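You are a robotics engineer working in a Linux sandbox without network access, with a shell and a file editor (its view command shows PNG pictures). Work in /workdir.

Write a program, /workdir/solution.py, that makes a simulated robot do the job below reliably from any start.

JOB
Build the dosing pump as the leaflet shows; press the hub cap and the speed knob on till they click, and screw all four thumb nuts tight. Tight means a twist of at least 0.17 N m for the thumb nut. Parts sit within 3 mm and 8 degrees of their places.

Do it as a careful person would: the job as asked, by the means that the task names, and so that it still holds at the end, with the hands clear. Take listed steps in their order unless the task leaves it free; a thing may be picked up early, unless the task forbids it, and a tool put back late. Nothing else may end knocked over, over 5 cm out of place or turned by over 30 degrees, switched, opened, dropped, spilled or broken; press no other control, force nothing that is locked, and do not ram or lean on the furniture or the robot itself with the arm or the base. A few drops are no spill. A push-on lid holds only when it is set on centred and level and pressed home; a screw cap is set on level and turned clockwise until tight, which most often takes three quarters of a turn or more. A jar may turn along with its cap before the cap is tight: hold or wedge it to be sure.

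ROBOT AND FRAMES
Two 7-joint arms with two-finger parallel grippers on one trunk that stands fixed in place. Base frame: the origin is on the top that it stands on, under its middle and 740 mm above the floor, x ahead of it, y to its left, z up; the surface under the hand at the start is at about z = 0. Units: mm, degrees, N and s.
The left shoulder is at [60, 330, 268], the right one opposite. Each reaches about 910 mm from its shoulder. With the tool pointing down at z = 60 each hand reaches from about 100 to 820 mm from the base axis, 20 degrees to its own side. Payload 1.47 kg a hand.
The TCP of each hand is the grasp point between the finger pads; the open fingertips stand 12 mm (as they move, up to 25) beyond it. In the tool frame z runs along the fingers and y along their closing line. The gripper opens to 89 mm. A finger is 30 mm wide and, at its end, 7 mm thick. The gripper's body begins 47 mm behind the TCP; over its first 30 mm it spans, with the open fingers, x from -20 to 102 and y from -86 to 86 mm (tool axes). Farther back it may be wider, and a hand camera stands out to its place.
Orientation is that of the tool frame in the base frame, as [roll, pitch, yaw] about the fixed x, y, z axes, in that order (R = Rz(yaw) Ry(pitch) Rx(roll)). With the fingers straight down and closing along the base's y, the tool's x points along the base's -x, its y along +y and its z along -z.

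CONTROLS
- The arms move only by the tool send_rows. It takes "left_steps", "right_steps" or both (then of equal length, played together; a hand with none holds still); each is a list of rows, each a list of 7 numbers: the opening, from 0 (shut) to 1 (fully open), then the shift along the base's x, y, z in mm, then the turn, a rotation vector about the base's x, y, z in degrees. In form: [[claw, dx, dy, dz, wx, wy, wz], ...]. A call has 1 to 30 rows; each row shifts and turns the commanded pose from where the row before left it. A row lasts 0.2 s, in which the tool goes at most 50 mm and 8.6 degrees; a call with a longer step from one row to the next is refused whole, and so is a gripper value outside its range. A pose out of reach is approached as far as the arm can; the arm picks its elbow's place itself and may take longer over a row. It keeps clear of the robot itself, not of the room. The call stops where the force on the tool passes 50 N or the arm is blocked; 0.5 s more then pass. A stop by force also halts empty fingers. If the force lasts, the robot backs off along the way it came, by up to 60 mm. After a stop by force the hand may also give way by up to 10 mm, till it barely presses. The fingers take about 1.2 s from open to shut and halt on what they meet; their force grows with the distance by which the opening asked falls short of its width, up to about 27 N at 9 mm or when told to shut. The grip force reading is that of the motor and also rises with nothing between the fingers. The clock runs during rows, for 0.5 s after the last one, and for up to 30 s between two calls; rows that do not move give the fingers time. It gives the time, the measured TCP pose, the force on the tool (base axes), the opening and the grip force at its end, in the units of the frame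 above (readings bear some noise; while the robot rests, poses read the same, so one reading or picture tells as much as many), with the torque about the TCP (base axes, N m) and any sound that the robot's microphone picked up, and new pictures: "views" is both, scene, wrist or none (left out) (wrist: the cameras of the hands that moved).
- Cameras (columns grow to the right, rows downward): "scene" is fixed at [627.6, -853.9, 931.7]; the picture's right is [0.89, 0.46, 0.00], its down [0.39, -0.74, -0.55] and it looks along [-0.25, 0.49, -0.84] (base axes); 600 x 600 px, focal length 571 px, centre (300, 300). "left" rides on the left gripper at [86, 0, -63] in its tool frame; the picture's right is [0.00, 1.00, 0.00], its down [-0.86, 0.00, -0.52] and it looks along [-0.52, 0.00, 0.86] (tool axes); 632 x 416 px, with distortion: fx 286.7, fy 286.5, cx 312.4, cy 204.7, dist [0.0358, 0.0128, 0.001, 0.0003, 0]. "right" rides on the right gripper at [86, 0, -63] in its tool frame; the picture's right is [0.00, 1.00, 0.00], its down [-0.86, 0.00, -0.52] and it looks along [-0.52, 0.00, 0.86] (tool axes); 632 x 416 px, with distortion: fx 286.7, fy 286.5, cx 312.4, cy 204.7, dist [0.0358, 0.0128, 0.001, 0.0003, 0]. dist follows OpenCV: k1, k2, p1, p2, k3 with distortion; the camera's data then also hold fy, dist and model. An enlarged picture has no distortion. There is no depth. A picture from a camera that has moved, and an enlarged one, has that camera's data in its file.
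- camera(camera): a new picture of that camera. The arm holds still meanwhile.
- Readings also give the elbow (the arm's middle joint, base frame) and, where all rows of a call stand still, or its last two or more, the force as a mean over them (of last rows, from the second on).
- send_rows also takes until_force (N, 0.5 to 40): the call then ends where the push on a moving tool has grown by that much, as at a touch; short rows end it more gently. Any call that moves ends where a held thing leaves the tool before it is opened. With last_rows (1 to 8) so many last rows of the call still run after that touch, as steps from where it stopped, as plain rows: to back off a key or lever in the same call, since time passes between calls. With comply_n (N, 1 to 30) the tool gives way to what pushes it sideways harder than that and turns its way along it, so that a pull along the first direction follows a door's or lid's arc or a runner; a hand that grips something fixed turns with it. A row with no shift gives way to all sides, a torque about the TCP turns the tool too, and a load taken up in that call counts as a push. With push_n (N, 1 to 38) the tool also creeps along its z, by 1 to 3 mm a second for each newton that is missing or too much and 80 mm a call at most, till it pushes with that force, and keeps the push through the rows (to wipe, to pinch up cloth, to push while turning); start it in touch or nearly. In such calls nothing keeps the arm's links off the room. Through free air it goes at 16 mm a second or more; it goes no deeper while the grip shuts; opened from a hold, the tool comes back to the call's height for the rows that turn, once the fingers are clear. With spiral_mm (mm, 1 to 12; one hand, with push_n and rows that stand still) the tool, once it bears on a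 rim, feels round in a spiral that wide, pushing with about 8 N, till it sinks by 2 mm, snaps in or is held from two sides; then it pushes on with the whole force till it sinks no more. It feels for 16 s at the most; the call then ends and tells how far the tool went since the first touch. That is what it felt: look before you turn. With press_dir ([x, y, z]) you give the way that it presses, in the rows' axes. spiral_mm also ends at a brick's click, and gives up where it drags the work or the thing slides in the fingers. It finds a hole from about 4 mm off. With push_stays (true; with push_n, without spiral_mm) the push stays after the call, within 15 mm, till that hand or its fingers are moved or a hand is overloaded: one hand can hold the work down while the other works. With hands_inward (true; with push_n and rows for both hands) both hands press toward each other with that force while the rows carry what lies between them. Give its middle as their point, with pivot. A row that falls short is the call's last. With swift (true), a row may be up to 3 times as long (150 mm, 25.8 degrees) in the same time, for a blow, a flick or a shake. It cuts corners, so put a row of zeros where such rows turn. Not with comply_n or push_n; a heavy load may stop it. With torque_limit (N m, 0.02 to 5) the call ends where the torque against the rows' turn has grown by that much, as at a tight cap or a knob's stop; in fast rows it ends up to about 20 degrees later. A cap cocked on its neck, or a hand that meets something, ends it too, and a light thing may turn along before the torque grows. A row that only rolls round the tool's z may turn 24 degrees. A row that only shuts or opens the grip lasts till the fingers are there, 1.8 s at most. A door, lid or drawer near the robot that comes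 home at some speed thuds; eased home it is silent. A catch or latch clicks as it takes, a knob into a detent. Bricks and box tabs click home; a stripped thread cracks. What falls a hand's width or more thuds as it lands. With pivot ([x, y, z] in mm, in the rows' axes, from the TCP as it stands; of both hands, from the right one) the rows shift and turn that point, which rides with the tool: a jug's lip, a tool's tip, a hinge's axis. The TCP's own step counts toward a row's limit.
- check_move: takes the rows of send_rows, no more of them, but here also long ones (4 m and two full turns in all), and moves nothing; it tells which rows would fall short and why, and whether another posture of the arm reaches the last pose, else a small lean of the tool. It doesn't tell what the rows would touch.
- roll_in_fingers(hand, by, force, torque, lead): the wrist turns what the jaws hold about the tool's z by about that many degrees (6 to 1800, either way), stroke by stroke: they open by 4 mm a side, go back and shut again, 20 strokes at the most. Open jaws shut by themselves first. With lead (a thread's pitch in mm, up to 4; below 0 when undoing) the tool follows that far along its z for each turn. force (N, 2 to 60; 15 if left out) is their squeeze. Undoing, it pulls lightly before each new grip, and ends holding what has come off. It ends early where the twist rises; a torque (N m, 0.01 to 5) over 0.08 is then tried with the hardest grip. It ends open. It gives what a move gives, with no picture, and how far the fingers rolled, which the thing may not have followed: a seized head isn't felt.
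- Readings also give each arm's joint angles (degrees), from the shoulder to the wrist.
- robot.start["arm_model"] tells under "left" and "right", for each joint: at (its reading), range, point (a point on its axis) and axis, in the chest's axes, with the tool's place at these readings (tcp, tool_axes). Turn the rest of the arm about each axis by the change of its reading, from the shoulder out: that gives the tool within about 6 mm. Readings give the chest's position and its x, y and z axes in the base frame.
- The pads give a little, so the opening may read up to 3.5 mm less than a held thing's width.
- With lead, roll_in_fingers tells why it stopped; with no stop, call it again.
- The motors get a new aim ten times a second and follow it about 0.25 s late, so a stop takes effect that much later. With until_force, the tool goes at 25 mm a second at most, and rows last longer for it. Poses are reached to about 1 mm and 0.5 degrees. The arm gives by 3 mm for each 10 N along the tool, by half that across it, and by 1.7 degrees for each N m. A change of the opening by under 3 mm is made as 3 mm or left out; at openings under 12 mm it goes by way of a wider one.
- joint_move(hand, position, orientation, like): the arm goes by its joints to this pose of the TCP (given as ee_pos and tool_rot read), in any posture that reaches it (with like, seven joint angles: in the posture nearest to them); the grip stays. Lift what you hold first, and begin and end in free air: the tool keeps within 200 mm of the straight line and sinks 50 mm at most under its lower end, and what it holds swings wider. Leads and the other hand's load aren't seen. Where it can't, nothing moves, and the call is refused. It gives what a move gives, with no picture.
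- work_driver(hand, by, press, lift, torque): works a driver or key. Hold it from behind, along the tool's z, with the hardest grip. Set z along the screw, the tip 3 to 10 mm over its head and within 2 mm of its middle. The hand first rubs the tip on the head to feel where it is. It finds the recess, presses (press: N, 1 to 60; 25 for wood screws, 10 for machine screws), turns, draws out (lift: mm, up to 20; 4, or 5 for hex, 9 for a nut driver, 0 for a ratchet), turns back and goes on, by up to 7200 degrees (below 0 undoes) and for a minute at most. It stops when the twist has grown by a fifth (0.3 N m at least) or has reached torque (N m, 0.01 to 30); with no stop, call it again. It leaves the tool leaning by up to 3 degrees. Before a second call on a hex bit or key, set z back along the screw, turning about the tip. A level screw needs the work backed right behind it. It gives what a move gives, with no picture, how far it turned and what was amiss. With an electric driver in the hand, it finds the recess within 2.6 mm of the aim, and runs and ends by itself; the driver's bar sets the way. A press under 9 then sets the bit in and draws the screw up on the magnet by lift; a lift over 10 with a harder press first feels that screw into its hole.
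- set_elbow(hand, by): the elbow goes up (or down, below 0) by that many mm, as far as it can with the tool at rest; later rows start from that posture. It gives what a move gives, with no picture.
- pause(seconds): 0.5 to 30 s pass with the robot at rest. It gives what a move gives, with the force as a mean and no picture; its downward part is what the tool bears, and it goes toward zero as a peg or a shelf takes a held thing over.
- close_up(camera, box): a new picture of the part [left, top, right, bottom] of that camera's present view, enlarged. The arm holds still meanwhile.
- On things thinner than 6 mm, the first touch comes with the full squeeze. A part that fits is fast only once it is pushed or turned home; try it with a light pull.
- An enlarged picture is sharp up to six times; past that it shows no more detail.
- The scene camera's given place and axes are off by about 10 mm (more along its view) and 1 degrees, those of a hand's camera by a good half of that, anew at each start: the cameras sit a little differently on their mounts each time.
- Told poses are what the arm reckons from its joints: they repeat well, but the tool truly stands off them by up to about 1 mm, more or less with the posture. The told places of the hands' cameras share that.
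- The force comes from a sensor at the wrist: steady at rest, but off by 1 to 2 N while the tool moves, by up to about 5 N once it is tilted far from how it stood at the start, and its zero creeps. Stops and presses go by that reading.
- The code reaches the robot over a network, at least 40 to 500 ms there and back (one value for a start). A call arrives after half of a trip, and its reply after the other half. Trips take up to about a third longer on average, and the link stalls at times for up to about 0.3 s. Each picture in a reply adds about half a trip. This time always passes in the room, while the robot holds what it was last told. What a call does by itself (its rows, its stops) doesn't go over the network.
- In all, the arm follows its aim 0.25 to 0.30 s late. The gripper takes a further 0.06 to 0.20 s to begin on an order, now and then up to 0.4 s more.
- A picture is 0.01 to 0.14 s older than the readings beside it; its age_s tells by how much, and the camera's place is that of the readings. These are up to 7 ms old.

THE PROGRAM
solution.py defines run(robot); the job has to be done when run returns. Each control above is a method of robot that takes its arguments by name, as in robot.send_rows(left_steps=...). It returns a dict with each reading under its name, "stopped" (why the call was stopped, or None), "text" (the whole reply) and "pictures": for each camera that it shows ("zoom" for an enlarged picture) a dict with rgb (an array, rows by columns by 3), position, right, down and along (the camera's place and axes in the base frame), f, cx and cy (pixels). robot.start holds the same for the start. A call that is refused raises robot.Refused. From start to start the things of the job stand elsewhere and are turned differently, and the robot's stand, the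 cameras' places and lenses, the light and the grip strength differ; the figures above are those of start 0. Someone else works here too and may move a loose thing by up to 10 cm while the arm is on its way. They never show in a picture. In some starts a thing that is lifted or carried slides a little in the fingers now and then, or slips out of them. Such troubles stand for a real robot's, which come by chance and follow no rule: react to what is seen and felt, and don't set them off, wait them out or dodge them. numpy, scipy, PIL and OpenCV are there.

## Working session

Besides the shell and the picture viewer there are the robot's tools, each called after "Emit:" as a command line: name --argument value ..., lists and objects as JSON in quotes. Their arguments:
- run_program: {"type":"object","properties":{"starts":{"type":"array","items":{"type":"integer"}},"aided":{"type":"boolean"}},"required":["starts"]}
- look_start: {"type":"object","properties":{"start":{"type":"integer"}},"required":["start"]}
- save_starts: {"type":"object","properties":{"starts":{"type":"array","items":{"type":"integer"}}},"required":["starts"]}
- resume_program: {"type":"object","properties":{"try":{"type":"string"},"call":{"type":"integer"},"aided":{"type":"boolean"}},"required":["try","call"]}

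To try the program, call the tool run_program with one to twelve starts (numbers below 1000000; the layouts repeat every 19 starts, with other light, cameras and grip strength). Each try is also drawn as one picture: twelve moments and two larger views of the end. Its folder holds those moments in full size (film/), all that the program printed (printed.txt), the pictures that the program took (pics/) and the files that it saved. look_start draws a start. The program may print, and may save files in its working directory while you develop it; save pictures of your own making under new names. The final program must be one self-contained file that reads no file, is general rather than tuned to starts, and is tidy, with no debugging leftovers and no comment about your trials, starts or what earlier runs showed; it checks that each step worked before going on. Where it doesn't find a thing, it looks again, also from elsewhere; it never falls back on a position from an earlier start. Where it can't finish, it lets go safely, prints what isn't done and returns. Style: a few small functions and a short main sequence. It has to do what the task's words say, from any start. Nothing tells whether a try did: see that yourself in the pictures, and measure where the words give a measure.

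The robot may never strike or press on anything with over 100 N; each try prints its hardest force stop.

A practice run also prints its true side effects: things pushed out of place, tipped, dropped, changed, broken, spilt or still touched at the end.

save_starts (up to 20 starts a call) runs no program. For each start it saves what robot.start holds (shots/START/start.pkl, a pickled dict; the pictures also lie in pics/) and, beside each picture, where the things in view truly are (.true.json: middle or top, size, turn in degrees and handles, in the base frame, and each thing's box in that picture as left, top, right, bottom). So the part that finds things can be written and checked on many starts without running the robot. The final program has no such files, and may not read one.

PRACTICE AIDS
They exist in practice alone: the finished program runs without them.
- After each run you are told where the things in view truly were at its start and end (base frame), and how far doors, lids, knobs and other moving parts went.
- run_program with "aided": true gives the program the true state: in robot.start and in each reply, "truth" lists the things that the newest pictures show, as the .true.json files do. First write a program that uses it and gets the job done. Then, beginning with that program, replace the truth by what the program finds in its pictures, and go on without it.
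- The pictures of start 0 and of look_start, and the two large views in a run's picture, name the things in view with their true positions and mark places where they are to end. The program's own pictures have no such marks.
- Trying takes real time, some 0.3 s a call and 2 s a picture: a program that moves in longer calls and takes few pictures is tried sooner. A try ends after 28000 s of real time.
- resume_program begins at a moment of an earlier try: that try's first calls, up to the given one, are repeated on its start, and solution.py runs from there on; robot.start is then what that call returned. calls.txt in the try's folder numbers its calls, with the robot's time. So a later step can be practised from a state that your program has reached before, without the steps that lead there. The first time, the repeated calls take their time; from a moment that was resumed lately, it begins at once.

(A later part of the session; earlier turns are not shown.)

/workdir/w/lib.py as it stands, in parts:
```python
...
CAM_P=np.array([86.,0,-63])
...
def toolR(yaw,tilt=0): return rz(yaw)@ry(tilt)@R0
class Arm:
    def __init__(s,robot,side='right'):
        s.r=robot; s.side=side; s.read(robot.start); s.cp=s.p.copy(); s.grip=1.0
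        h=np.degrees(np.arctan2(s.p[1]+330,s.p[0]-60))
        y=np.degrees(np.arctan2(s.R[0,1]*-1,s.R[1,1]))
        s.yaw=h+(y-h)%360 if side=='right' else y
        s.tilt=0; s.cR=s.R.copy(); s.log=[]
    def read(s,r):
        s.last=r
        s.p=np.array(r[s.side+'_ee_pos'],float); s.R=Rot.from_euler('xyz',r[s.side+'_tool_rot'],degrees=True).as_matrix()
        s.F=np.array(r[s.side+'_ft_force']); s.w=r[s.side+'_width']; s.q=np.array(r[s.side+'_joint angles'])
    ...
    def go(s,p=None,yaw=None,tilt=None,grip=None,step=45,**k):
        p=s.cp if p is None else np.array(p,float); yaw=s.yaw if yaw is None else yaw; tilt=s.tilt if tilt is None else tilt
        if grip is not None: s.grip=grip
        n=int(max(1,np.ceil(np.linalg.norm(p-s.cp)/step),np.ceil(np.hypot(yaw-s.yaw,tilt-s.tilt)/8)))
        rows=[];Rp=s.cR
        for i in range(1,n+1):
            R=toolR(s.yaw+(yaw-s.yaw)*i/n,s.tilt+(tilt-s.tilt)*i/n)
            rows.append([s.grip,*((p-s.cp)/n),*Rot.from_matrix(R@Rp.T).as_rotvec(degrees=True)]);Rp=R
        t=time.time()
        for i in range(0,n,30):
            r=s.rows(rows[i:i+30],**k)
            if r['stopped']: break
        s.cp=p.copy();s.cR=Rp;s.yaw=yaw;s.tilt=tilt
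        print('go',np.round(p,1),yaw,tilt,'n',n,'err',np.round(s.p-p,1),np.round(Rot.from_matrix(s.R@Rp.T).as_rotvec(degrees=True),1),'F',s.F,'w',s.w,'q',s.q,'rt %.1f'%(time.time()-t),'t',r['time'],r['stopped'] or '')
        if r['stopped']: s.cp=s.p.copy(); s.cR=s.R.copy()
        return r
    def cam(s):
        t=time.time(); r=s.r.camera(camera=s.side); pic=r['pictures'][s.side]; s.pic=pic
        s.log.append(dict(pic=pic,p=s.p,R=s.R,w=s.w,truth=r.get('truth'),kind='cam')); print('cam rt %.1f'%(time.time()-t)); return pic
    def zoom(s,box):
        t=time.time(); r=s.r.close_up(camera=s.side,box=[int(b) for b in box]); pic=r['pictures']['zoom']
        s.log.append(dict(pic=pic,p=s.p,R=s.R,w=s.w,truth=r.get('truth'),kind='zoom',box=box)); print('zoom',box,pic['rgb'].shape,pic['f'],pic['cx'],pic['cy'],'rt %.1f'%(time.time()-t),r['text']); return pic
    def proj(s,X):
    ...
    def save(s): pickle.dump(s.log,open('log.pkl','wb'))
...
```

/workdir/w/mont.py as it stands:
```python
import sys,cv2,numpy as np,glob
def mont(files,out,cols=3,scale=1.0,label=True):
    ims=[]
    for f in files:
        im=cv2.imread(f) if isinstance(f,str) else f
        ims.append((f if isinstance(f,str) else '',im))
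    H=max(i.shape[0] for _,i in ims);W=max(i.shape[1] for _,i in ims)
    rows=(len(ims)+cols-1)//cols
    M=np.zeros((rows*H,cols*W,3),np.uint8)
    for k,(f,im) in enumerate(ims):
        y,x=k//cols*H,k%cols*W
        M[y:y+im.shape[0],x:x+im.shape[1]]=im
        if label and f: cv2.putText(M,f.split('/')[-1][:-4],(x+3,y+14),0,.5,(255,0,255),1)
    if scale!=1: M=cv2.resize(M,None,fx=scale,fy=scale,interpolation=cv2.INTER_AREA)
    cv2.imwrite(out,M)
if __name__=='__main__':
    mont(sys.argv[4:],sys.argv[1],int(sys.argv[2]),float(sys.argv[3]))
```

View /workdir/w/m1.png

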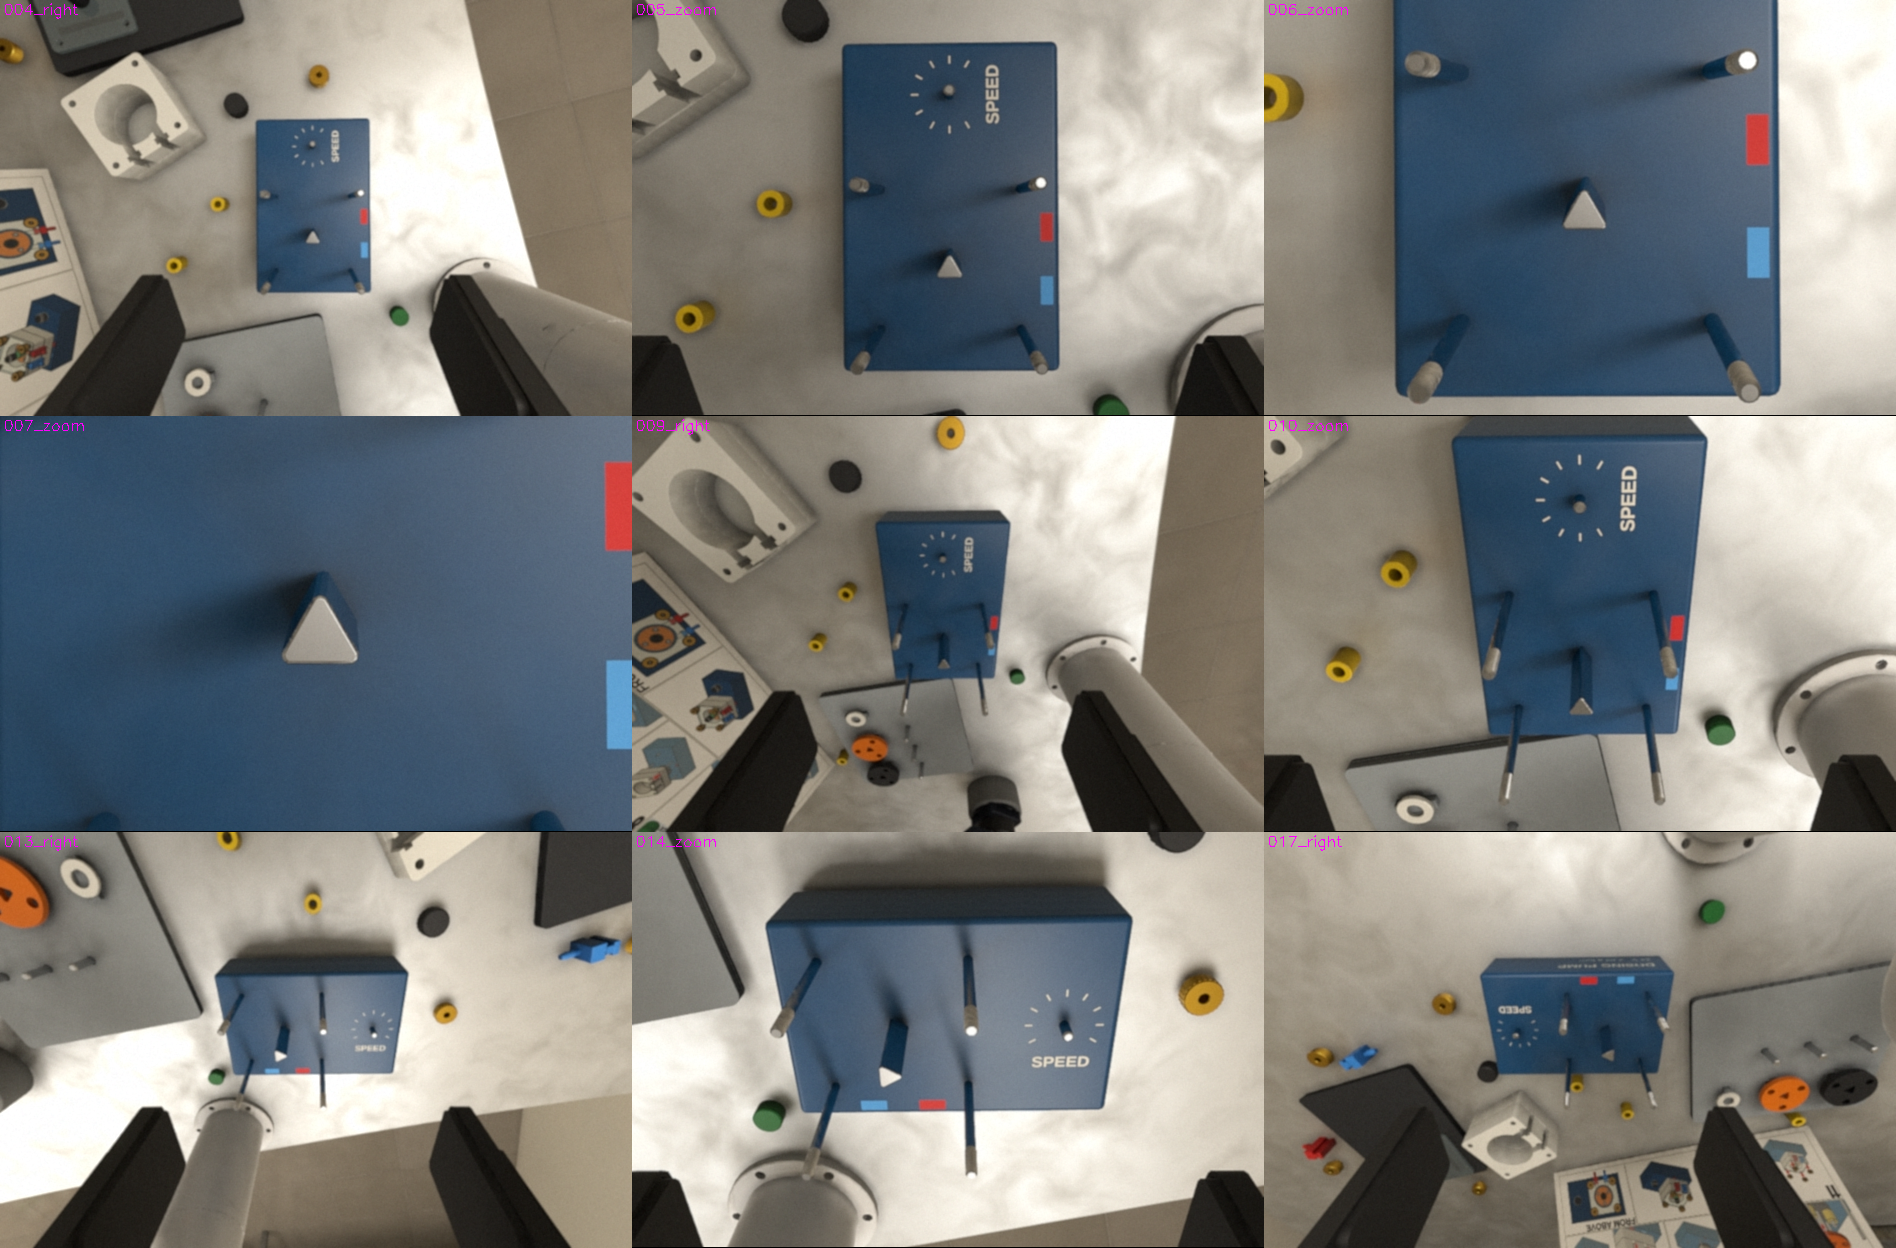

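View /workdir/w/m2.png

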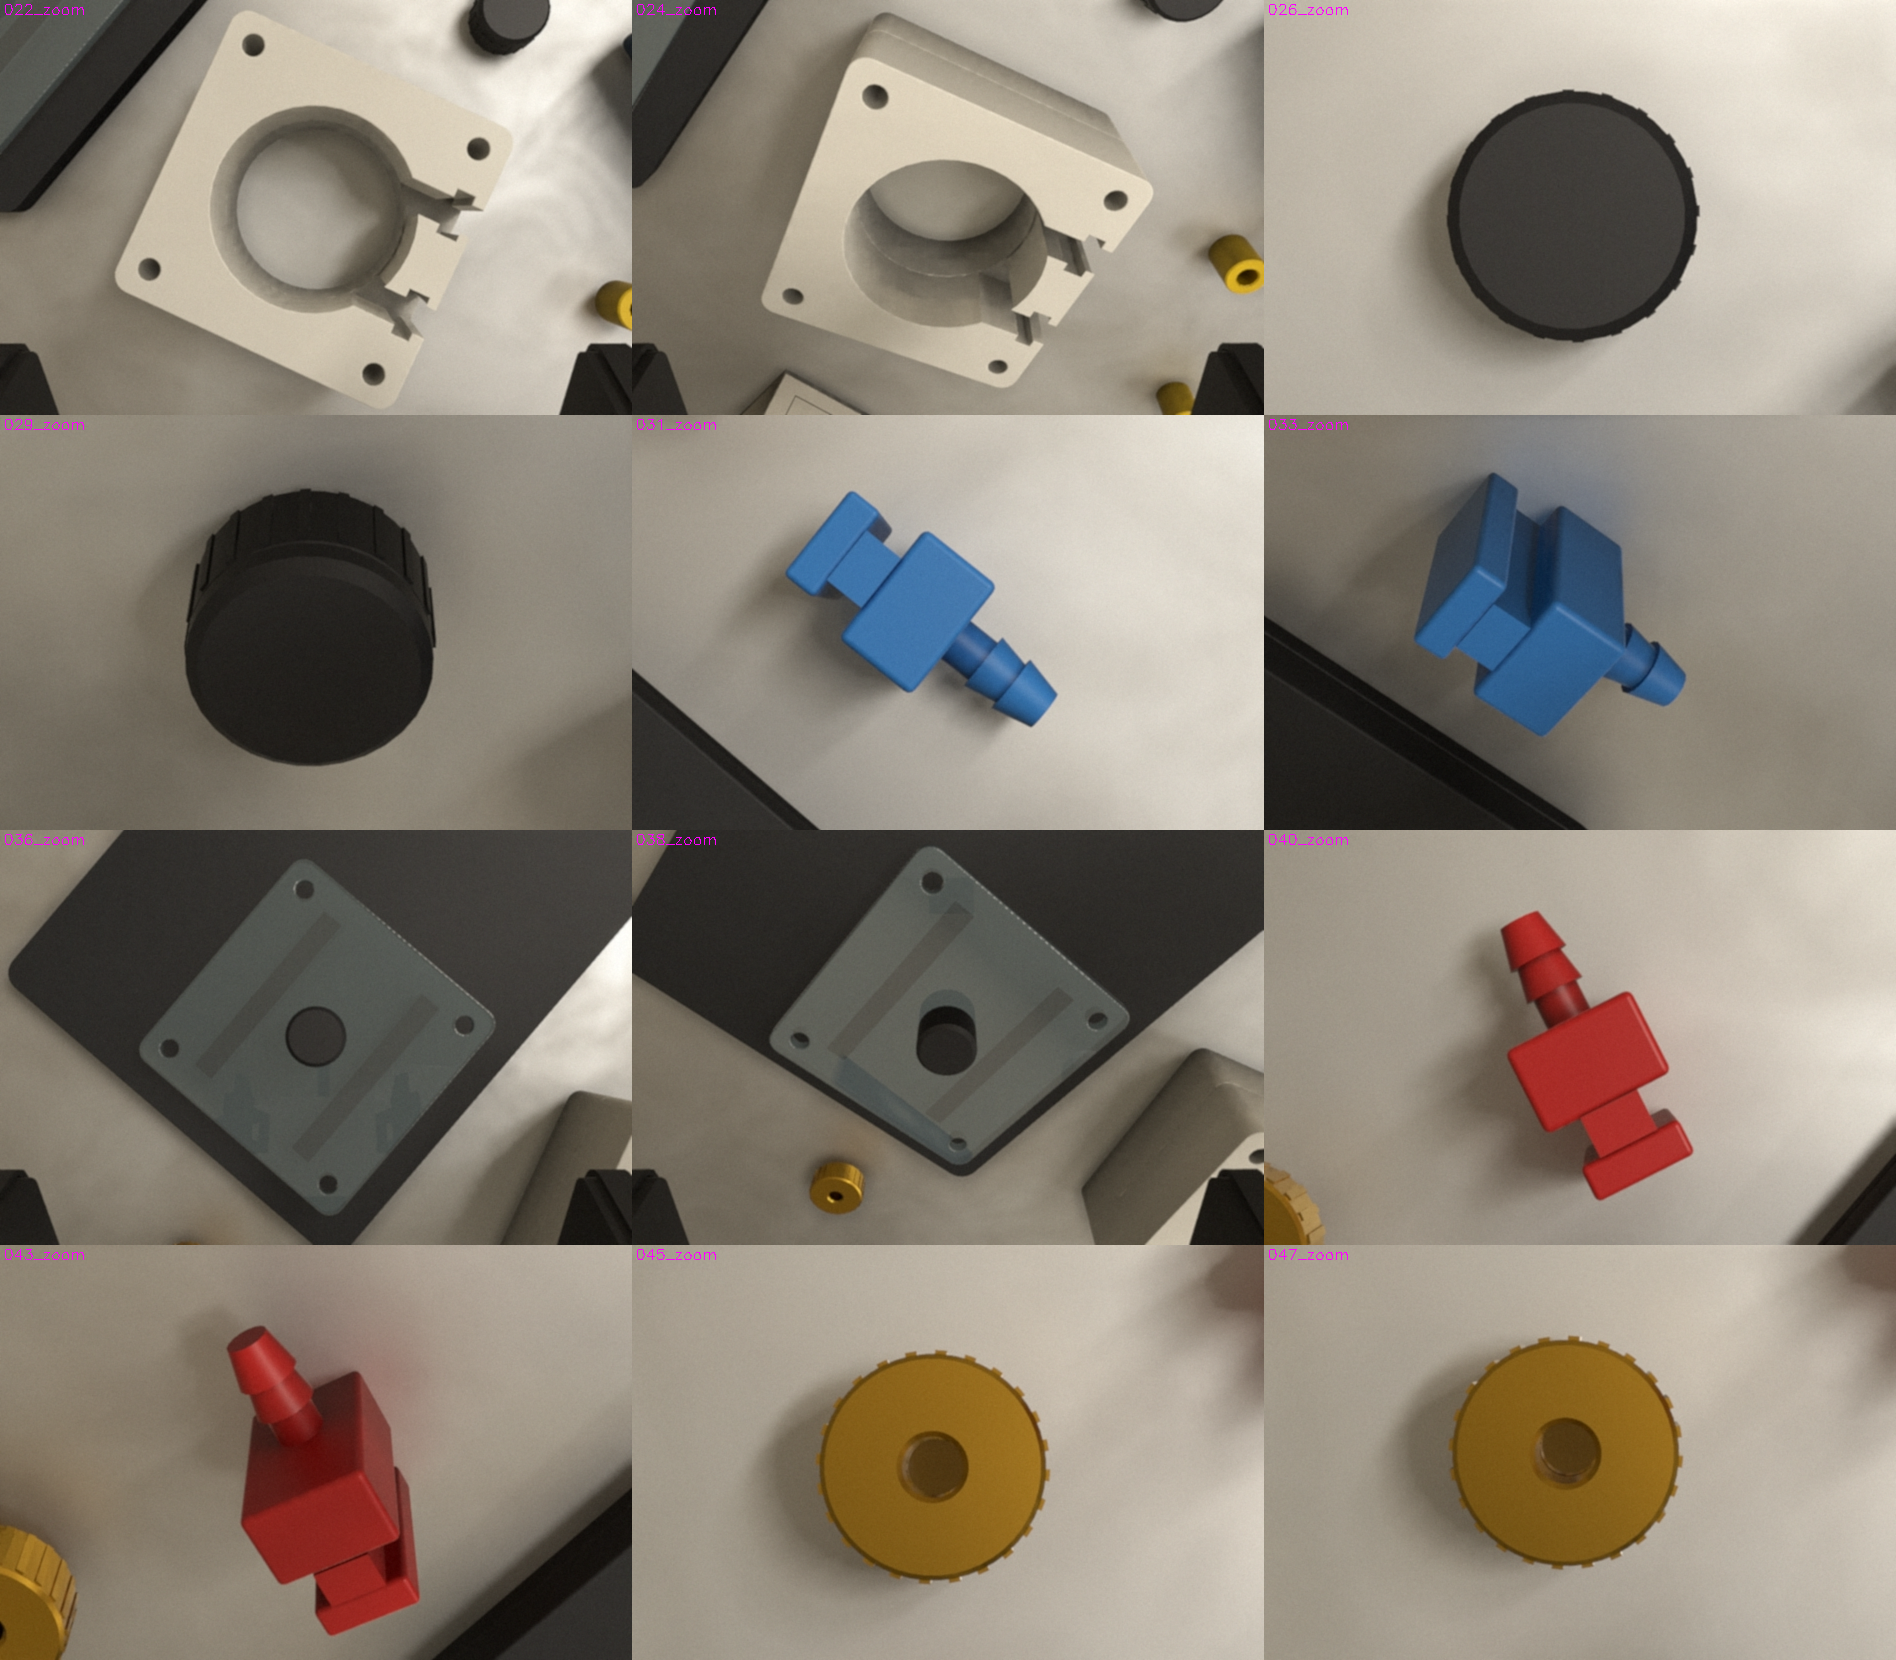

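View /workdir/w/m3.png

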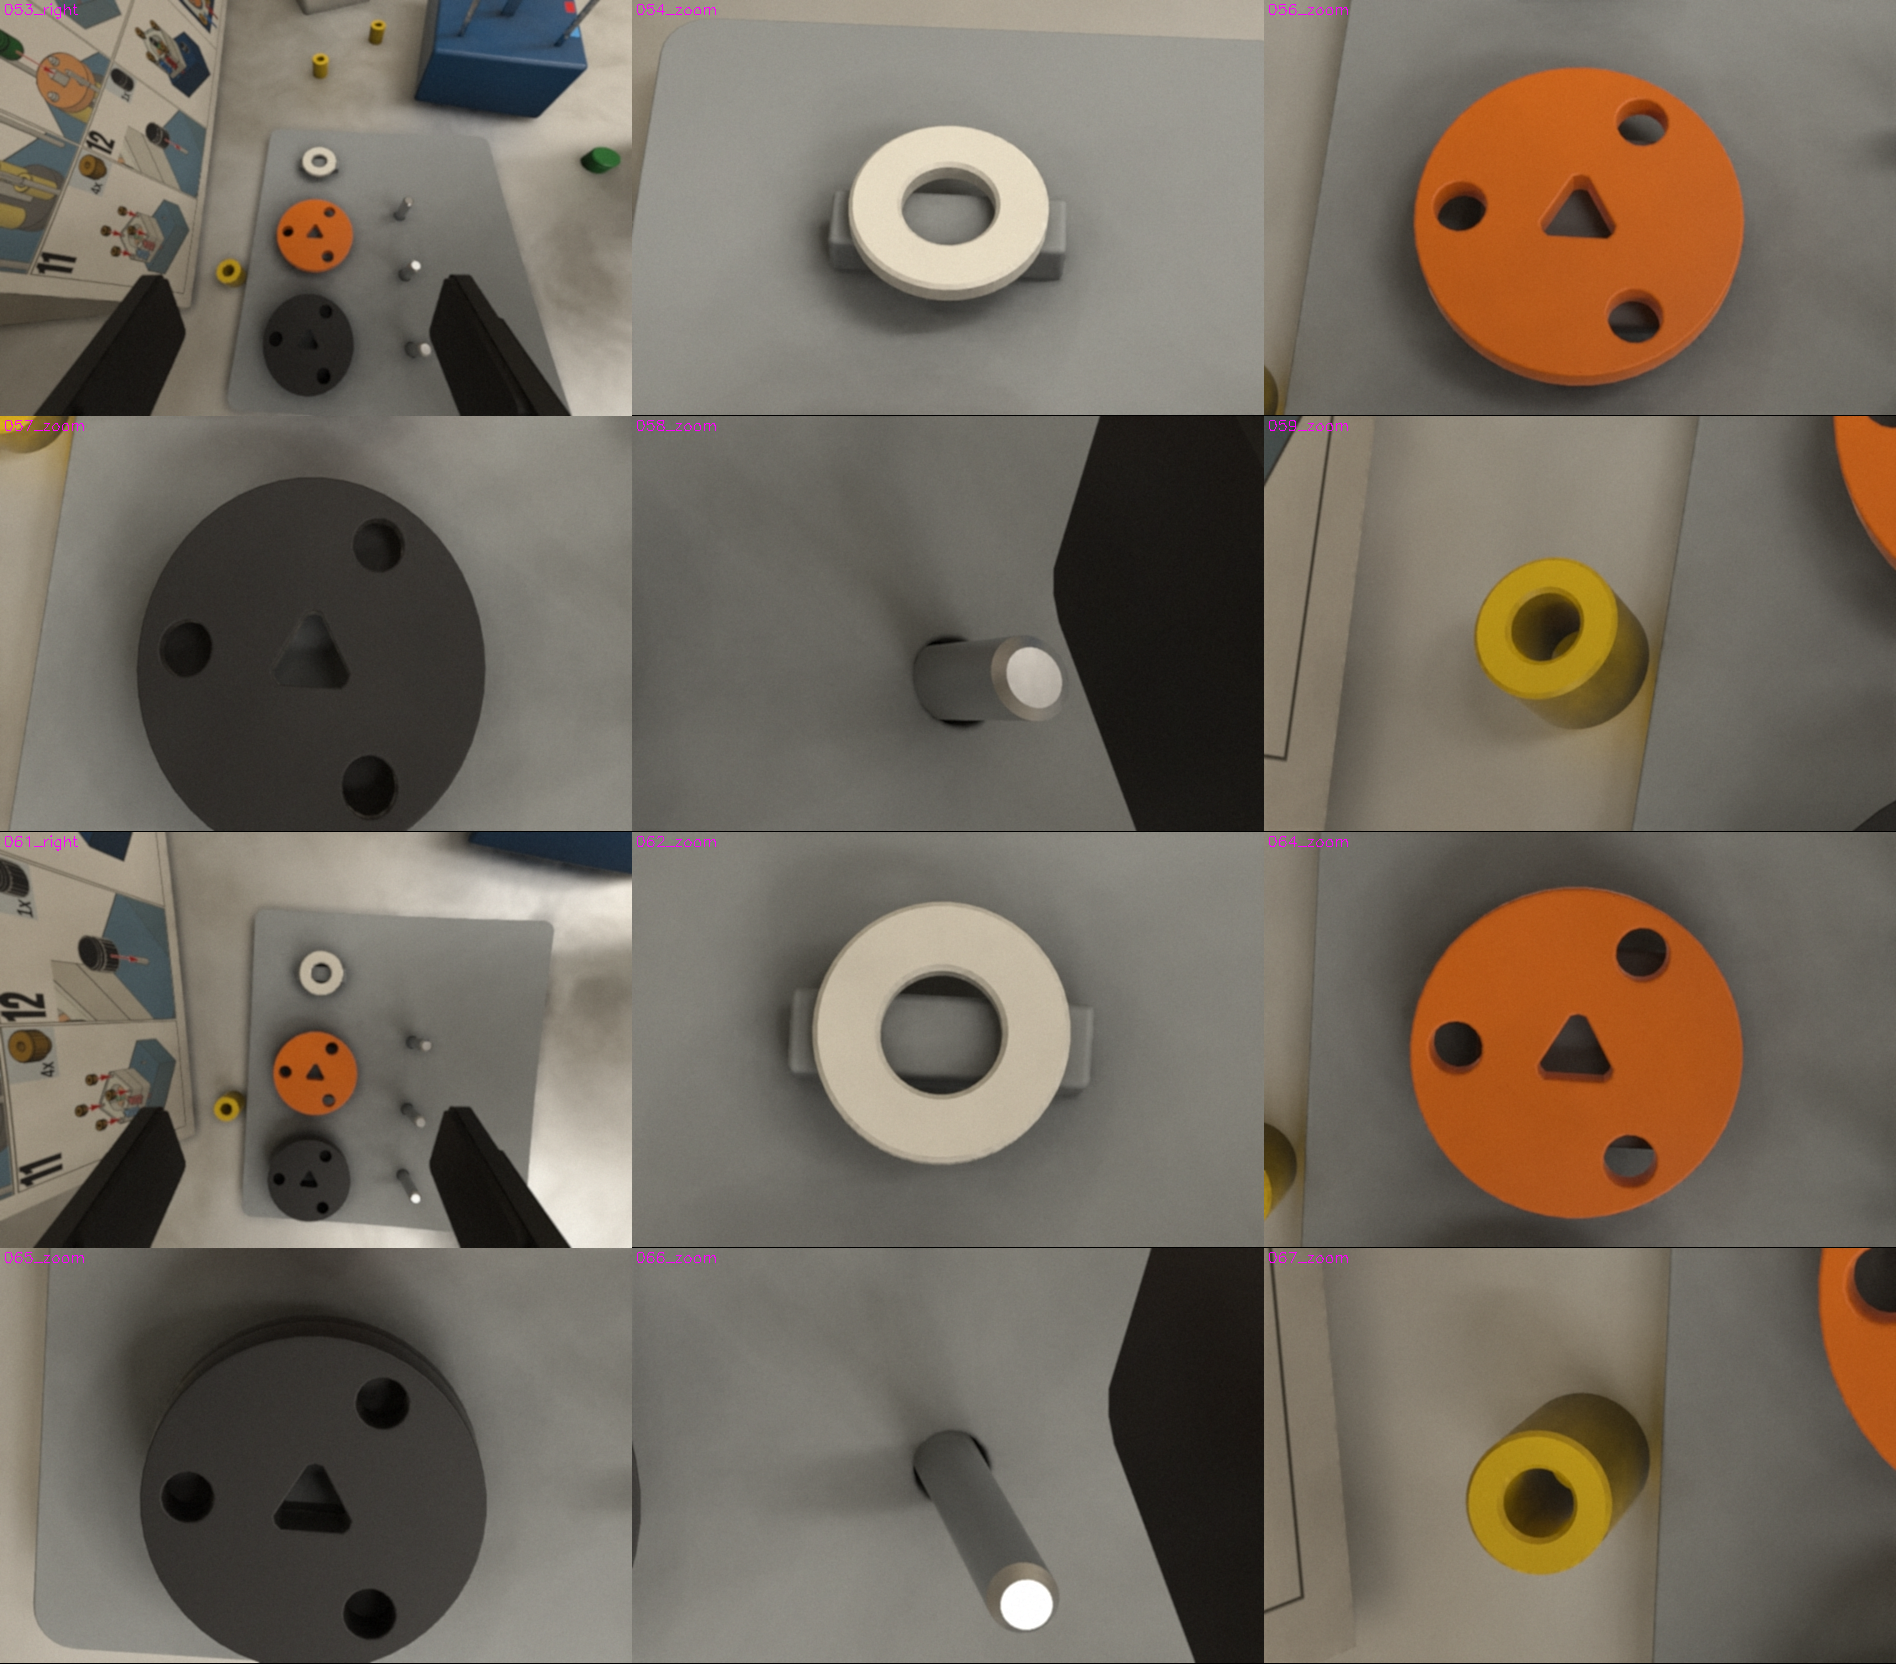

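```bash
cd /workdir; python3 - <<'E'
s=open('w/lib.py').read()
s=s.replace("""        n=int(max(1,np.ceil(np.linalg.norm(p-s.cp)/step),np.ceil(np.hypot(yaw-s.yaw,tilt-s.tilt)/8)))
        rows=[];Rp=s.cR
""","""        y0=np.degrees(np.arctan2(-s.R[0,1],s.R[1,1])); s.yaw=s.yaw+(y0-s.yaw+180)%360-180
        s.tilt=np.degrees(np.arctan2(s.R[2,0],-s.R[2,2])); s.cp=s.p.copy()
        n=int(max(1,np.ceil(np.linalg.norm(p-s.cp)/step),np.ceil(np.hypot(yaw-s.yaw,tilt-s.tilt)/7.5)))
        rows=[];Rp=s.R
""").replace("s.tilt=0; s.cR","s.tilt=0; s.want=(s.yaw,0); s.cR").replace("yaw=s.yaw if yaw is None else yaw; tilt=s.tilt if tilt is None else tilt","yaw=s.want[0] if yaw is None else yaw; tilt=s.want[1] if tilt is None else tilt; s.want=(yaw,tilt)")
s=s.replace("print('zoom',box,pic['rgb'].shape,pic['f'],pic['cx'],pic['cy'],'rt %.1f'%(time.time()-t),r['text']); ","").replace("print('cam rt %.1f'%(time.time()-t)); ","")
s+='''
def polar(h,r,z): return np.array([60+r*np.cos(np.radians(h)),-330+r*np.sin(np.radians(h)),z])
def place_cam(a,C,yaw,tilt): return a.go(np.array(C)-toolR(yaw,tilt)@CAM_P,yaw,tilt)
'''
open('w/lib.py','w').write(s)
E
cat > solution.py <<'E'
import sys; sys.path.insert(0,'/workdir/w')
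from lib import *
def run(robot):
    l=Arm(robot,'left'); l.go([l.p[0],l.p[1],400]); l.go([230,170,560])
    a=Arm(robot)
    a.go([a.p[0],a.p[1],380])
    for h,r,z,dy,t in [(-22,640,380,180,25),(-5,640,380,180,25),(-20,430,430,180,25),(10,400,430,180,20),(45,380,400,180,20),(70,400,380,180,20),(85,260,380,150,10)]:
        place_cam(a,polar(h,r,z),h+dy,t); a.cam()
    a.save()
E
```

```text
(no output)
```

Emit:
run_program --starts '[11,4]' --aided true

```text
start 11: the program ran to its end; ended at 22 s after 17 calls; force stops 0; side effects: none; picture: runs/004_start11/film.png
truly, at the start (base frame, mm): pump motor middle [332.0, -304.0, 69.0], turned -45.0 degrees; thrust washer middle [269.0, -105.0, 22.0], turned -44.0 degrees; drive disc middle [164.0, -6.0, 25.0], turned -44.0 degrees; roller pin middle [116.0, -56.0, 22.0], turned -44.0 degrees; roller pin middle [152.0, -91.0, 22.0], turned -44.0 degrees; roller middle [114.0, 43.0, 10.0], turned 38.0 degrees; roller pin middle [188.0, -125.0, 22.0], turned -44.0 degrees; keeper disc middle [219.0, -57.0, 24.0], turned -44.0 degrees; track housing middle [505.0, -407.0, 28.0], turned -32.0 degrees; inlet fitting middle [420.0, -535.0, 15.0], turned -149.0 degrees; outlet fitting middle [563.0, -669.0, 11.0], turned -116.0 degrees; pump cover middle [651.0, -491.0, 30.0], turned -41.0 degrees; hub cap middle [425.0, -253.0, 7.0], turned 74.0 degrees; speed knob middle [273.0, -380.0, 9.0], turned 74.0 degrees; thumb nut middle [686.0, -353.0, 8.0], turned -112.0 degrees; thumb nut middle [538.0, -560.0, 20.0], turned 9.0 degrees
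truly, at the end (base frame, mm): pump motor middle [332.0, -304.0, 69.0], turned -45.0 degrees; thrust washer middle [269.0, -105.0, 22.0], turned -44.0 degrees; drive disc middle [164.0, -6.0, 25.0], turned -44.0 degrees; roller pin middle [116.0, -56.0, 22.0], turned -44.0 degrees; roller middle [103.0, -209.0, 10.0], turned -121.0 degrees; roller pin middle [152.0, -91.0, 22.0], turned -44.0 degrees; roller middle [114.0, 43.0, 10.0], turned 38.0 degrees; roller pin middle [188.0, -125.0, 22.0], turned -44.0 degrees; roller middle [199.0, -340.0, 10.0], turned 144.0 degrees; keeper disc middle [219.0, -57.0, 24.0], turned -44.0 degrees; track housing middle [505.0, -407.0, 28.0], turned -32.0 degrees; inlet fitting middle [420.0, -535.0, 15.0], turned -149.0 degrees; outlet fitting middle [563.0, -669.0, 11.0], turned -116.0 degrees; pump cover middle [651.0, -491.0, 30.0], turned -41.0 degrees; hub cap middle [425.0, -253.0, 7.0], turned 74.0 degrees; speed knob middle [273.0, -380.0, 9.0], turned 74.0 degrees
go [463.1 -12.2 400. ] 0.1000000000000008 0 n 1 err [ 0.1  0.2 -0.3] [ 0.   0.  -0.1] F [-0.6  0.1 -0.1] w 88.8 q [  30.8   13.3   11.8   72.3   -2.7   94.6 -137.9] rt 0.4 t 0.9 
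go [230. 170. 560.] 0.1000000000000008 0 n 8 err [-0.5 -0.1  0.2] [-0.1 -0.1 -0.1] F [-0.3  0.1  0.6] w 88.8 q [  28.8  -27.4    7.    83.4    3.9  123.6 -142.7] rt 0.9 t 3.4 
go [ 386.6 -511.7  380. ] -7.105427357601002e-15 0 n 3 err [-0.8  0.1  0. ] [-0.  -0.2  0. ] F [ 0.2 -0.2 -0.2] w 88.8 q [-63.8 -22.6  26.8 111.4  10.   88.8 141. ] rt 0.5 t 4.7 
go [ 605.8 -550.5  286.6] 158 25 n 22 err [ 0.9 -1.2  1.7] [-0.3 -0.2 -0.1] F [-0.1  0.1 -0.2] w 88.8 q [-51.2   4.7  30.  111.4  -4.1  39.3   2.7] rt 1.9 t 9.8 
go [ 646.4 -381.3  286.6] 175 25 n 4 err [-0.3  0.4 -0.4] [-0.1  0.1 -0. ] F [ 0.5 -0.3  0. ] w 88.8 q [-47.2   5.6  43.6 111.5  -6.4  39.7   4.5] rt 0.6 t 11.4 
go [ 415.8 -459.5  336.6] 160 25 n 6 err [-0.8  0.2 -0.5] [ 0.3 -0.3  0.5] F [ 0.2 -0.1 -0.2] w 88.8 q [-46.2 -42.6  19.6 141.7  21.2  55.3 -17.4] rt 0.8 t 13.6 
go [ 395.6 -270.8  341.4] 190 20 n 5 err [0.1 0.6 0.2] [-0.3  0.1 -0.3] F [ 0.3  0.  -0.1] w 88.8 q [-28.9 -50.2  26.1 139.8  27.2  69.2 -23.6] rt 0.7 t 15.6 
go [ 286.8 -103.2  311.4] 225 20 n 5 err [-0.3 -0.4  0.3] [ 0.1 -0.3  0.2] F [0.3 0.  0.1] w 88.8 q [ -5.  -61.3  31.9 146.3  38.9  73.9 -34.6] rt 0.7 t 17.6 
go [176.5  -9.8 291.4] 250 20 n 4 err [ 0.1 -0.3  0.1] [-0.   0.2 -0.4] F [ 0.3  0.2 -0.1] w 88.8 q [  9.9 -63.4  40.1 145.7  47.9  75.4 -39.9] rt 0.6 t 19.4 
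go [  40.4 -131.4  303. ] 235 10 n 5 err [ 0.  -0.7 -0. ] [0.  0.  0.1] F [0.2 0.4 0.1] w 88.8 q [ 23.6 -90.1  28.5 147.5  35.4 108.6 -13.5] rt 0.8 t 21.3

start 4: the program ran to its end; ended at 23 s after 17 calls; force stops 0; side effects: none; picture: runs/004_start4/film.png
truly, at the start (base frame, mm): pump motor middle [261.0, -340.0, 69.0], turned 35.0 degrees; thrust washer middle [255.0, -122.0, 22.0], turned -46.0 degrees; roller pin middle [105.0, -65.0, 22.0], turned -46.0 degrees; roller middle [302.0, -15.0, 10.0], turned 16.0 degrees; roller pin middle [139.0, -101.0, 22.0], turned -46.0 degrees; roller middle [284.0, 26.0, 10.0], turned 76.0 degrees; roller pin middle [174.0, -138.0, 22.0], turned -46.0 degrees; roller middle [75.0, -216.0, 10.0], turned 63.0 degrees; keeper disc middle [207.0, -71.0, 24.0], turned -46.0 degrees; track housing middle [446.0, -232.0, 28.0], turned -38.0 degrees; inlet fitting middle [603.0, -547.0, 27.0], turned -134.0 degrees; outlet fitting middle [735.0, -585.0, 15.0], turned -135.0 degrees; pump cover middle [653.0, -438.0, 30.0], turned -46.0 degrees; hub cap middle [398.0, -140.0, 7.0], turned 66.0 degrees; speed knob middle [138.0, -254.0, 9.0], turned 48.0 degrees; thumb nut middle [694.0, -602.0, 8.0], turned 128.0 degrees
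truly, at the end (base frame, mm): pump motor middle [261.0, -340.0, 69.0], turned 35.0 degrees; thrust washer middle [255.0, -122.0, 22.0], turned -46.0 degrees; drive disc middle [155.0, -17.0, 25.0], turned -46.0 degrees; roller pin middle [105.0, -65.0, 22.0], turned -46.0 degrees; roller middle [302.0, -15.0, 10.0], turned 16.0 degrees; roller pin middle [139.0, -101.0, 22.0], turned -46.0 degrees; roller middle [284.0, 26.0, 10.0], turned 76.0 degrees; roller pin middle [174.0, -138.0, 22.0], turned -46.0 degrees; roller middle [75.0, -216.0, 10.0], turned 63.0 degrees; keeper disc middle [207.0, -71.0, 24.0], turned -46.0 degrees; track housing middle [446.0, -232.0, 28.0], turned -38.0 degrees; inlet fitting middle [603.0, -547.0, 27.0], turned -134.0 degrees; outlet fitting middle [735.0, -585.0, 15.0], turned -135.0 degrees; pump cover middle [653.0, -438.0, 30.0], turned -46.0 degrees; hub cap middle [398.0, -140.0, 7.0], turned 66.0 degrees; speed knob middle [138.0, -254.0, 9.0], turned 48.0 degrees
go [385.1 -71.8 400. ] 7.016709298534876e-15 0 n 1 err [ 0.  -0.4 -0.3] [ 0.1  0.  -0. ] F [ 0.4 -0.3 -0.5] w 88.7 q [  47.4   10.5    4.4   75.7   -0.9   93.9 -128.3] rt 0.4 t 0.9 
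go [230. 170. 560.] 7.016709298534876e-15 0 n 8 err [-0.6  0.7  0. ] [-0.  -0.   0.1] F [ 0.1 -0.4 -0.1] w 88.7 q [ 4.370e+01 -2.700e+01 -2.000e-01  8.340e+01 -1.000e-01  1.235e+02
 -1.365e+02] rt 1.1 t 3.5 
go [ 358.3 -441.8  380. ] 0.10000000000000142 0 n 1 err [-0.5 -0.8  0.4] [-0.  -0.  -0.1] F [-0.1 -0.3  0.1] w 88.7 q [-52.  -32.8  21.3 119.2  11.4  91.7 146.5] rt 0.4 t 4.5 
go [ 605.8 -550.5  286.6] 158 25 n 22 err [ 0.8  1.2 -1.6] [-0.1 -0.1 -0.1] F [ 0.  -0.4 -0.1] w 88.7 q [-40.6   4.4  19.3 111.8  -2.8  39.    2.3] rt 2.0 t 9.7 
go [ 646.4 -381.3  286.6] 175 25 n 4 err [ 0.2 -0.3  0.4] [-0.3  0.  -0.1] F [ 0.  -0.5 -0.4] w 88.7 q [-30.4   4.5  26.1 111.5  -3.7  39.4   2.6] rt 0.7 t 11.6 
go [ 415.8 -459.5  336.6] 160 25 n 6 err [-0.8  0.4 -0.4] [ 0.4 -0.2  0.3] F [-0.5 -0.1  0. ] w 88.7 q [-36.8 -40.8  12.7 142.1  13.8  53.6 -11.4] rt 0.8 t 14.0 
go [ 395.6 -270.8  341.4] 190 20 n 5 err [ 0.8 -0.1  0.7] [-0.3  0.1 -0. ] F [-0.6 -0.1 -0.6] w 88.7 q [-19.8 -47.2  20.5 140.2  20.7  66.4 -18.3] rt 0.8 t 16.3 
go [ 286.8 -103.2  311.4] 225 20 n 5 err [-0.4 -0.3 -0.5] [-0.1  0.1 -0.1] F [-0.7  0.  -0.9] w 88.7 q [  3.2 -57.1  28.  146.8  32.6  69.6 -28.7] rt 0.8 t 18.6 
go [176.5  -9.8 291.4] 250 20 n 4 err [-0.7 -0.2  0.6] [0.1 0.2 0.1] F [-0.4 -0.1 -0.3] w 88.7 q [ 18.7 -57.7  36.3 146.6  41.5  69.3 -34.7] rt 0.7 t 20.8 
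go [  40.4 -131.4  303. ] 235 10 n 5 err [ 0.5 -0.4 -0.1] [ 0.5 -0.2  0.2] F [-0.1 -0.2 -0.1] w 88.7 q [ 30.2 -87.4  28.2 148.5  33.2 104.4  -8.6] rt 0.8 t 22.9
```

```bash
cd /workdir; ls -d runs/*; cat runs/004*/printed.txt; ls -la --time-style=full-iso runs/00[45]*/log.pkl runs/00[45]*/solution.py; python3 w/mont.py w/m1.png 3 1 $(ls runs/004*/pics/*right.png | tail -n +2) runs/004*/film/11*.png
```

```text
runs/002_start1
runs/003_start0
runs/004_start11
runs/004_start4
go [463.1 -12.2 400. ] 0.1000000000000008 0 n 1 err [ 0.1  0.2 -0.3] [ 0.   0.  -0.1] F [-0.6  0.1 -0.1] w 88.8 q [  30.8   13.3   11.8   72.3   -2.7   94.6 -137.9] rt 0.4 t 0.9 
go [230. 170. 560.] 0.1000000000000008 0 n 8 err [-0.5 -0.1  0.2] [-0.1 -0.1 -0.1] F [-0.3  0.1  0.6] w 88.8 q [  28.8  -27.4    7.    83.4    3.9  123.6 -142.7] rt 0.9 t 3.4 
go [ 386.6 -511.7  380. ] -7.105427357601002e-15 0 n 3 err [-0.8  0.1  0. ] [-0.  -0.2  0. ] F [ 0.2 -0.2 -0.2] w 88.8 q [-63.8 -22.6  26.8 111.4  10.   88.8 141. ] rt 0.5 t 4.7 
go [ 605.8 -550.5  286.6] 158 25 n 22 err [ 0.9 -1.2  1.7] [-0.3 -0.2 -0.1] F [-0.1  0.1 -0.2] w 88.8 q [-51.2   4.7  30.  111.4  -4.1  39.3   2.7] rt 1.9 t 9.8 
go [ 646.4 -381.3  286.6] 175 25 n 4 err [-0.3  0.4 -0.4] [-0.1  0.1 -0. ] F [ 0.5 -0.3  0. ] w 88.8 q [-47.2   5.6  43.6 111.5  -6.4  39.7   4.5] rt 0.6 t 11.4 
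go [ 415.8 -459.5  336.6] 160 25 n 6 err [-0.8  0.2 -0.5] [ 0.3 -0.3  0.5] F [ 0.2 -0.1 -0.2] w 88.8 q [-46.2 -42.6  19.6 141.7  21.2  55.3 -17.4] rt 0.8 t 13.6 
go [ 395.6 -270.8  341.4] 190 20 n 5 err [0.1 0.6 0.2] [-0.3  0.1 -0.3] F [ 0.3  0.  -0.1] w 88.8 q [-28.9 -50.2  26.1 139.8  27.2  69.2 -23.6] rt 0.7 t 15.6 
go [ 286.8 -103.2  311.4] 225 20 n 5 err [-0.3 -0.4  0.3] [ 0.1 -0.3  0.2] F [0.3 0.  0.1] w 88.8 q [ -5.  -61.3  31.9 146.3  38.9  73.9 -34.6] rt 0.7 t 17.6 
go [176.5  -9.8 291.4] 250 20 n 4 err [ 0.1 -0.3  0.1] [-0.   0.2 -0.4] F [ 0.3  0.2 -0.1] w 88.8 q [  9.9 -63.4  40.1 145.7  47.9  75.4 -39.9] rt 0.6 t 19.4 
go [  40.4 -131.4  303. ] 235 10 n 5 err [ 0.  -0.7 -0. ] [0.  0.  0.1] F [0.2 0.4 0.1] w 88.8 q [ 23.6 -90.1  28.5 147.5  35.4 108.6 -13.5] rt 0.8 t 21.3 
go [385.1 -71.8 400. ] 7.016709298534876e-15 0 n 1 err [ 0.  -0.4 -0.3] [ 0.1  0.  -0. ] F [ 0.4 -0.3 -0.5] w 88.7 q [  47.4   10.5    4.4   75.7   -0.9   93.9 -128.3] rt 0.4 t 0.9 
go [230. 170. 560.] 7.016709298534876e-15 0 n 8 err [-0.6  0.7  0. ] [-0.  -0.   0.1] F [ 0.1 -0.4 -0.1] w 88.7 q [ 4.370e+01 -2.700e+01 -2.000e-01  8.340e+01 -1.000e-01  1.235e+02
 -1.365e+02] rt 1.1 t 3.5 
go [ 358.3 -441.8  380. ] 0.10000000000000142 0 n 1 err [-0.5 -0.8  0.4] [-0.  -0.  -0.1] F [-0.1 -0.3  0.1] w 88.7 q [-52.  -32.8  21.3 119.2  11.4  91.7 146.5] rt 0.4 t 4.5 
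go [ 605.8 -550.5  286.6] 158 25 n 22 err [ 0.8  1.2 -1.6] [-0.1 -0.1 -0.1] F [ 0.  -0.4 -0.1] w 88.7 q [-40.6   4.4  19.3 111.8  -2.8  39.    2.3] rt 2.0 t 9.7 
go [ 646.4 -381.3  286.6] 175 25 n 4 err [ 0.2 -0.3  0.4] [-0.3  0.  -0.1] F [ 0.  -0.5 -0.4] w 88.7 q [-30.4   4.5  26.1 111.5  -3.7  39.4   2.6] rt 0.7 t 11.6 
go [ 415.8 -459.5  336.6] 160 25 n 6 err [-0.8  0.4 -0.4] [ 0.4 -0.2  0.3] F [-0.5 -0.1  0. ] w 88.7 q [-36.8 -40.8  12.7 142.1  13.8  53.6 -11.4] rt 0.8 t 14.0 
go [ 395.6 -270.8  341.4] 190 20 n 5 err [ 0.8 -0.1  0.7] [-0.3  0.1 -0. ] F [-0.6 -0.1 -0.6] w 88.7 q [-19.8 -47.2  20.5 140.2  20.7  66.4 -18.3] rt 0.8 t 16.3 
go [ 286.8 -103.2  311.4] 225 20 n 5 err [-0.4 -0.3 -0.5] [-0.1  0.1 -0.1] F [-0.7  0.  -0.9] w 88.7 q [  3.2 -57.1  28.  146.8  32.6  69.6 -28.7] rt 0.8 t 18.6 
go [176.5  -9.8 291.4] 250 20 n 4 err [-0.7 -0.2  0.6] [0.1 0.2 0.1] F [-0.4 -0.1 -0.3] w 88.7 q [ 18.7 -57.7  36.3 146.6  41.5  69.3 -34.7] rt 0.7 t 20.8 
go [  40.4 -131.4  303. ] 235 10 n 5 err [ 0.5 -0.4 -0.1] [ 0.5 -0.2  0.2] F [-0.1 -0.2 -0.1] w 88.7 q [ 30.2 -87.4  28.2 148.5  33.2 104.4  -8.6] rt 0.8 t 22.9 
-rw-r--r-- 1 agent agent 5541445 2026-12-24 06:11:28.229684471 +0000 runs/004_start11/log.pkl
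-rw-r--r-- 1 agent agent     427 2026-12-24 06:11:14.250106980 +0000 runs/004_start11/solution.py
-rw-r--r-- 1 agent agent 5541427 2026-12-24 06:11:28.797684445 +0000 runs/004_start4/log.pkl
-rw-r--r-- 1 agent agent     427 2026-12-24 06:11:14.425847861 +0000 runs/004_start4/solution.py
```

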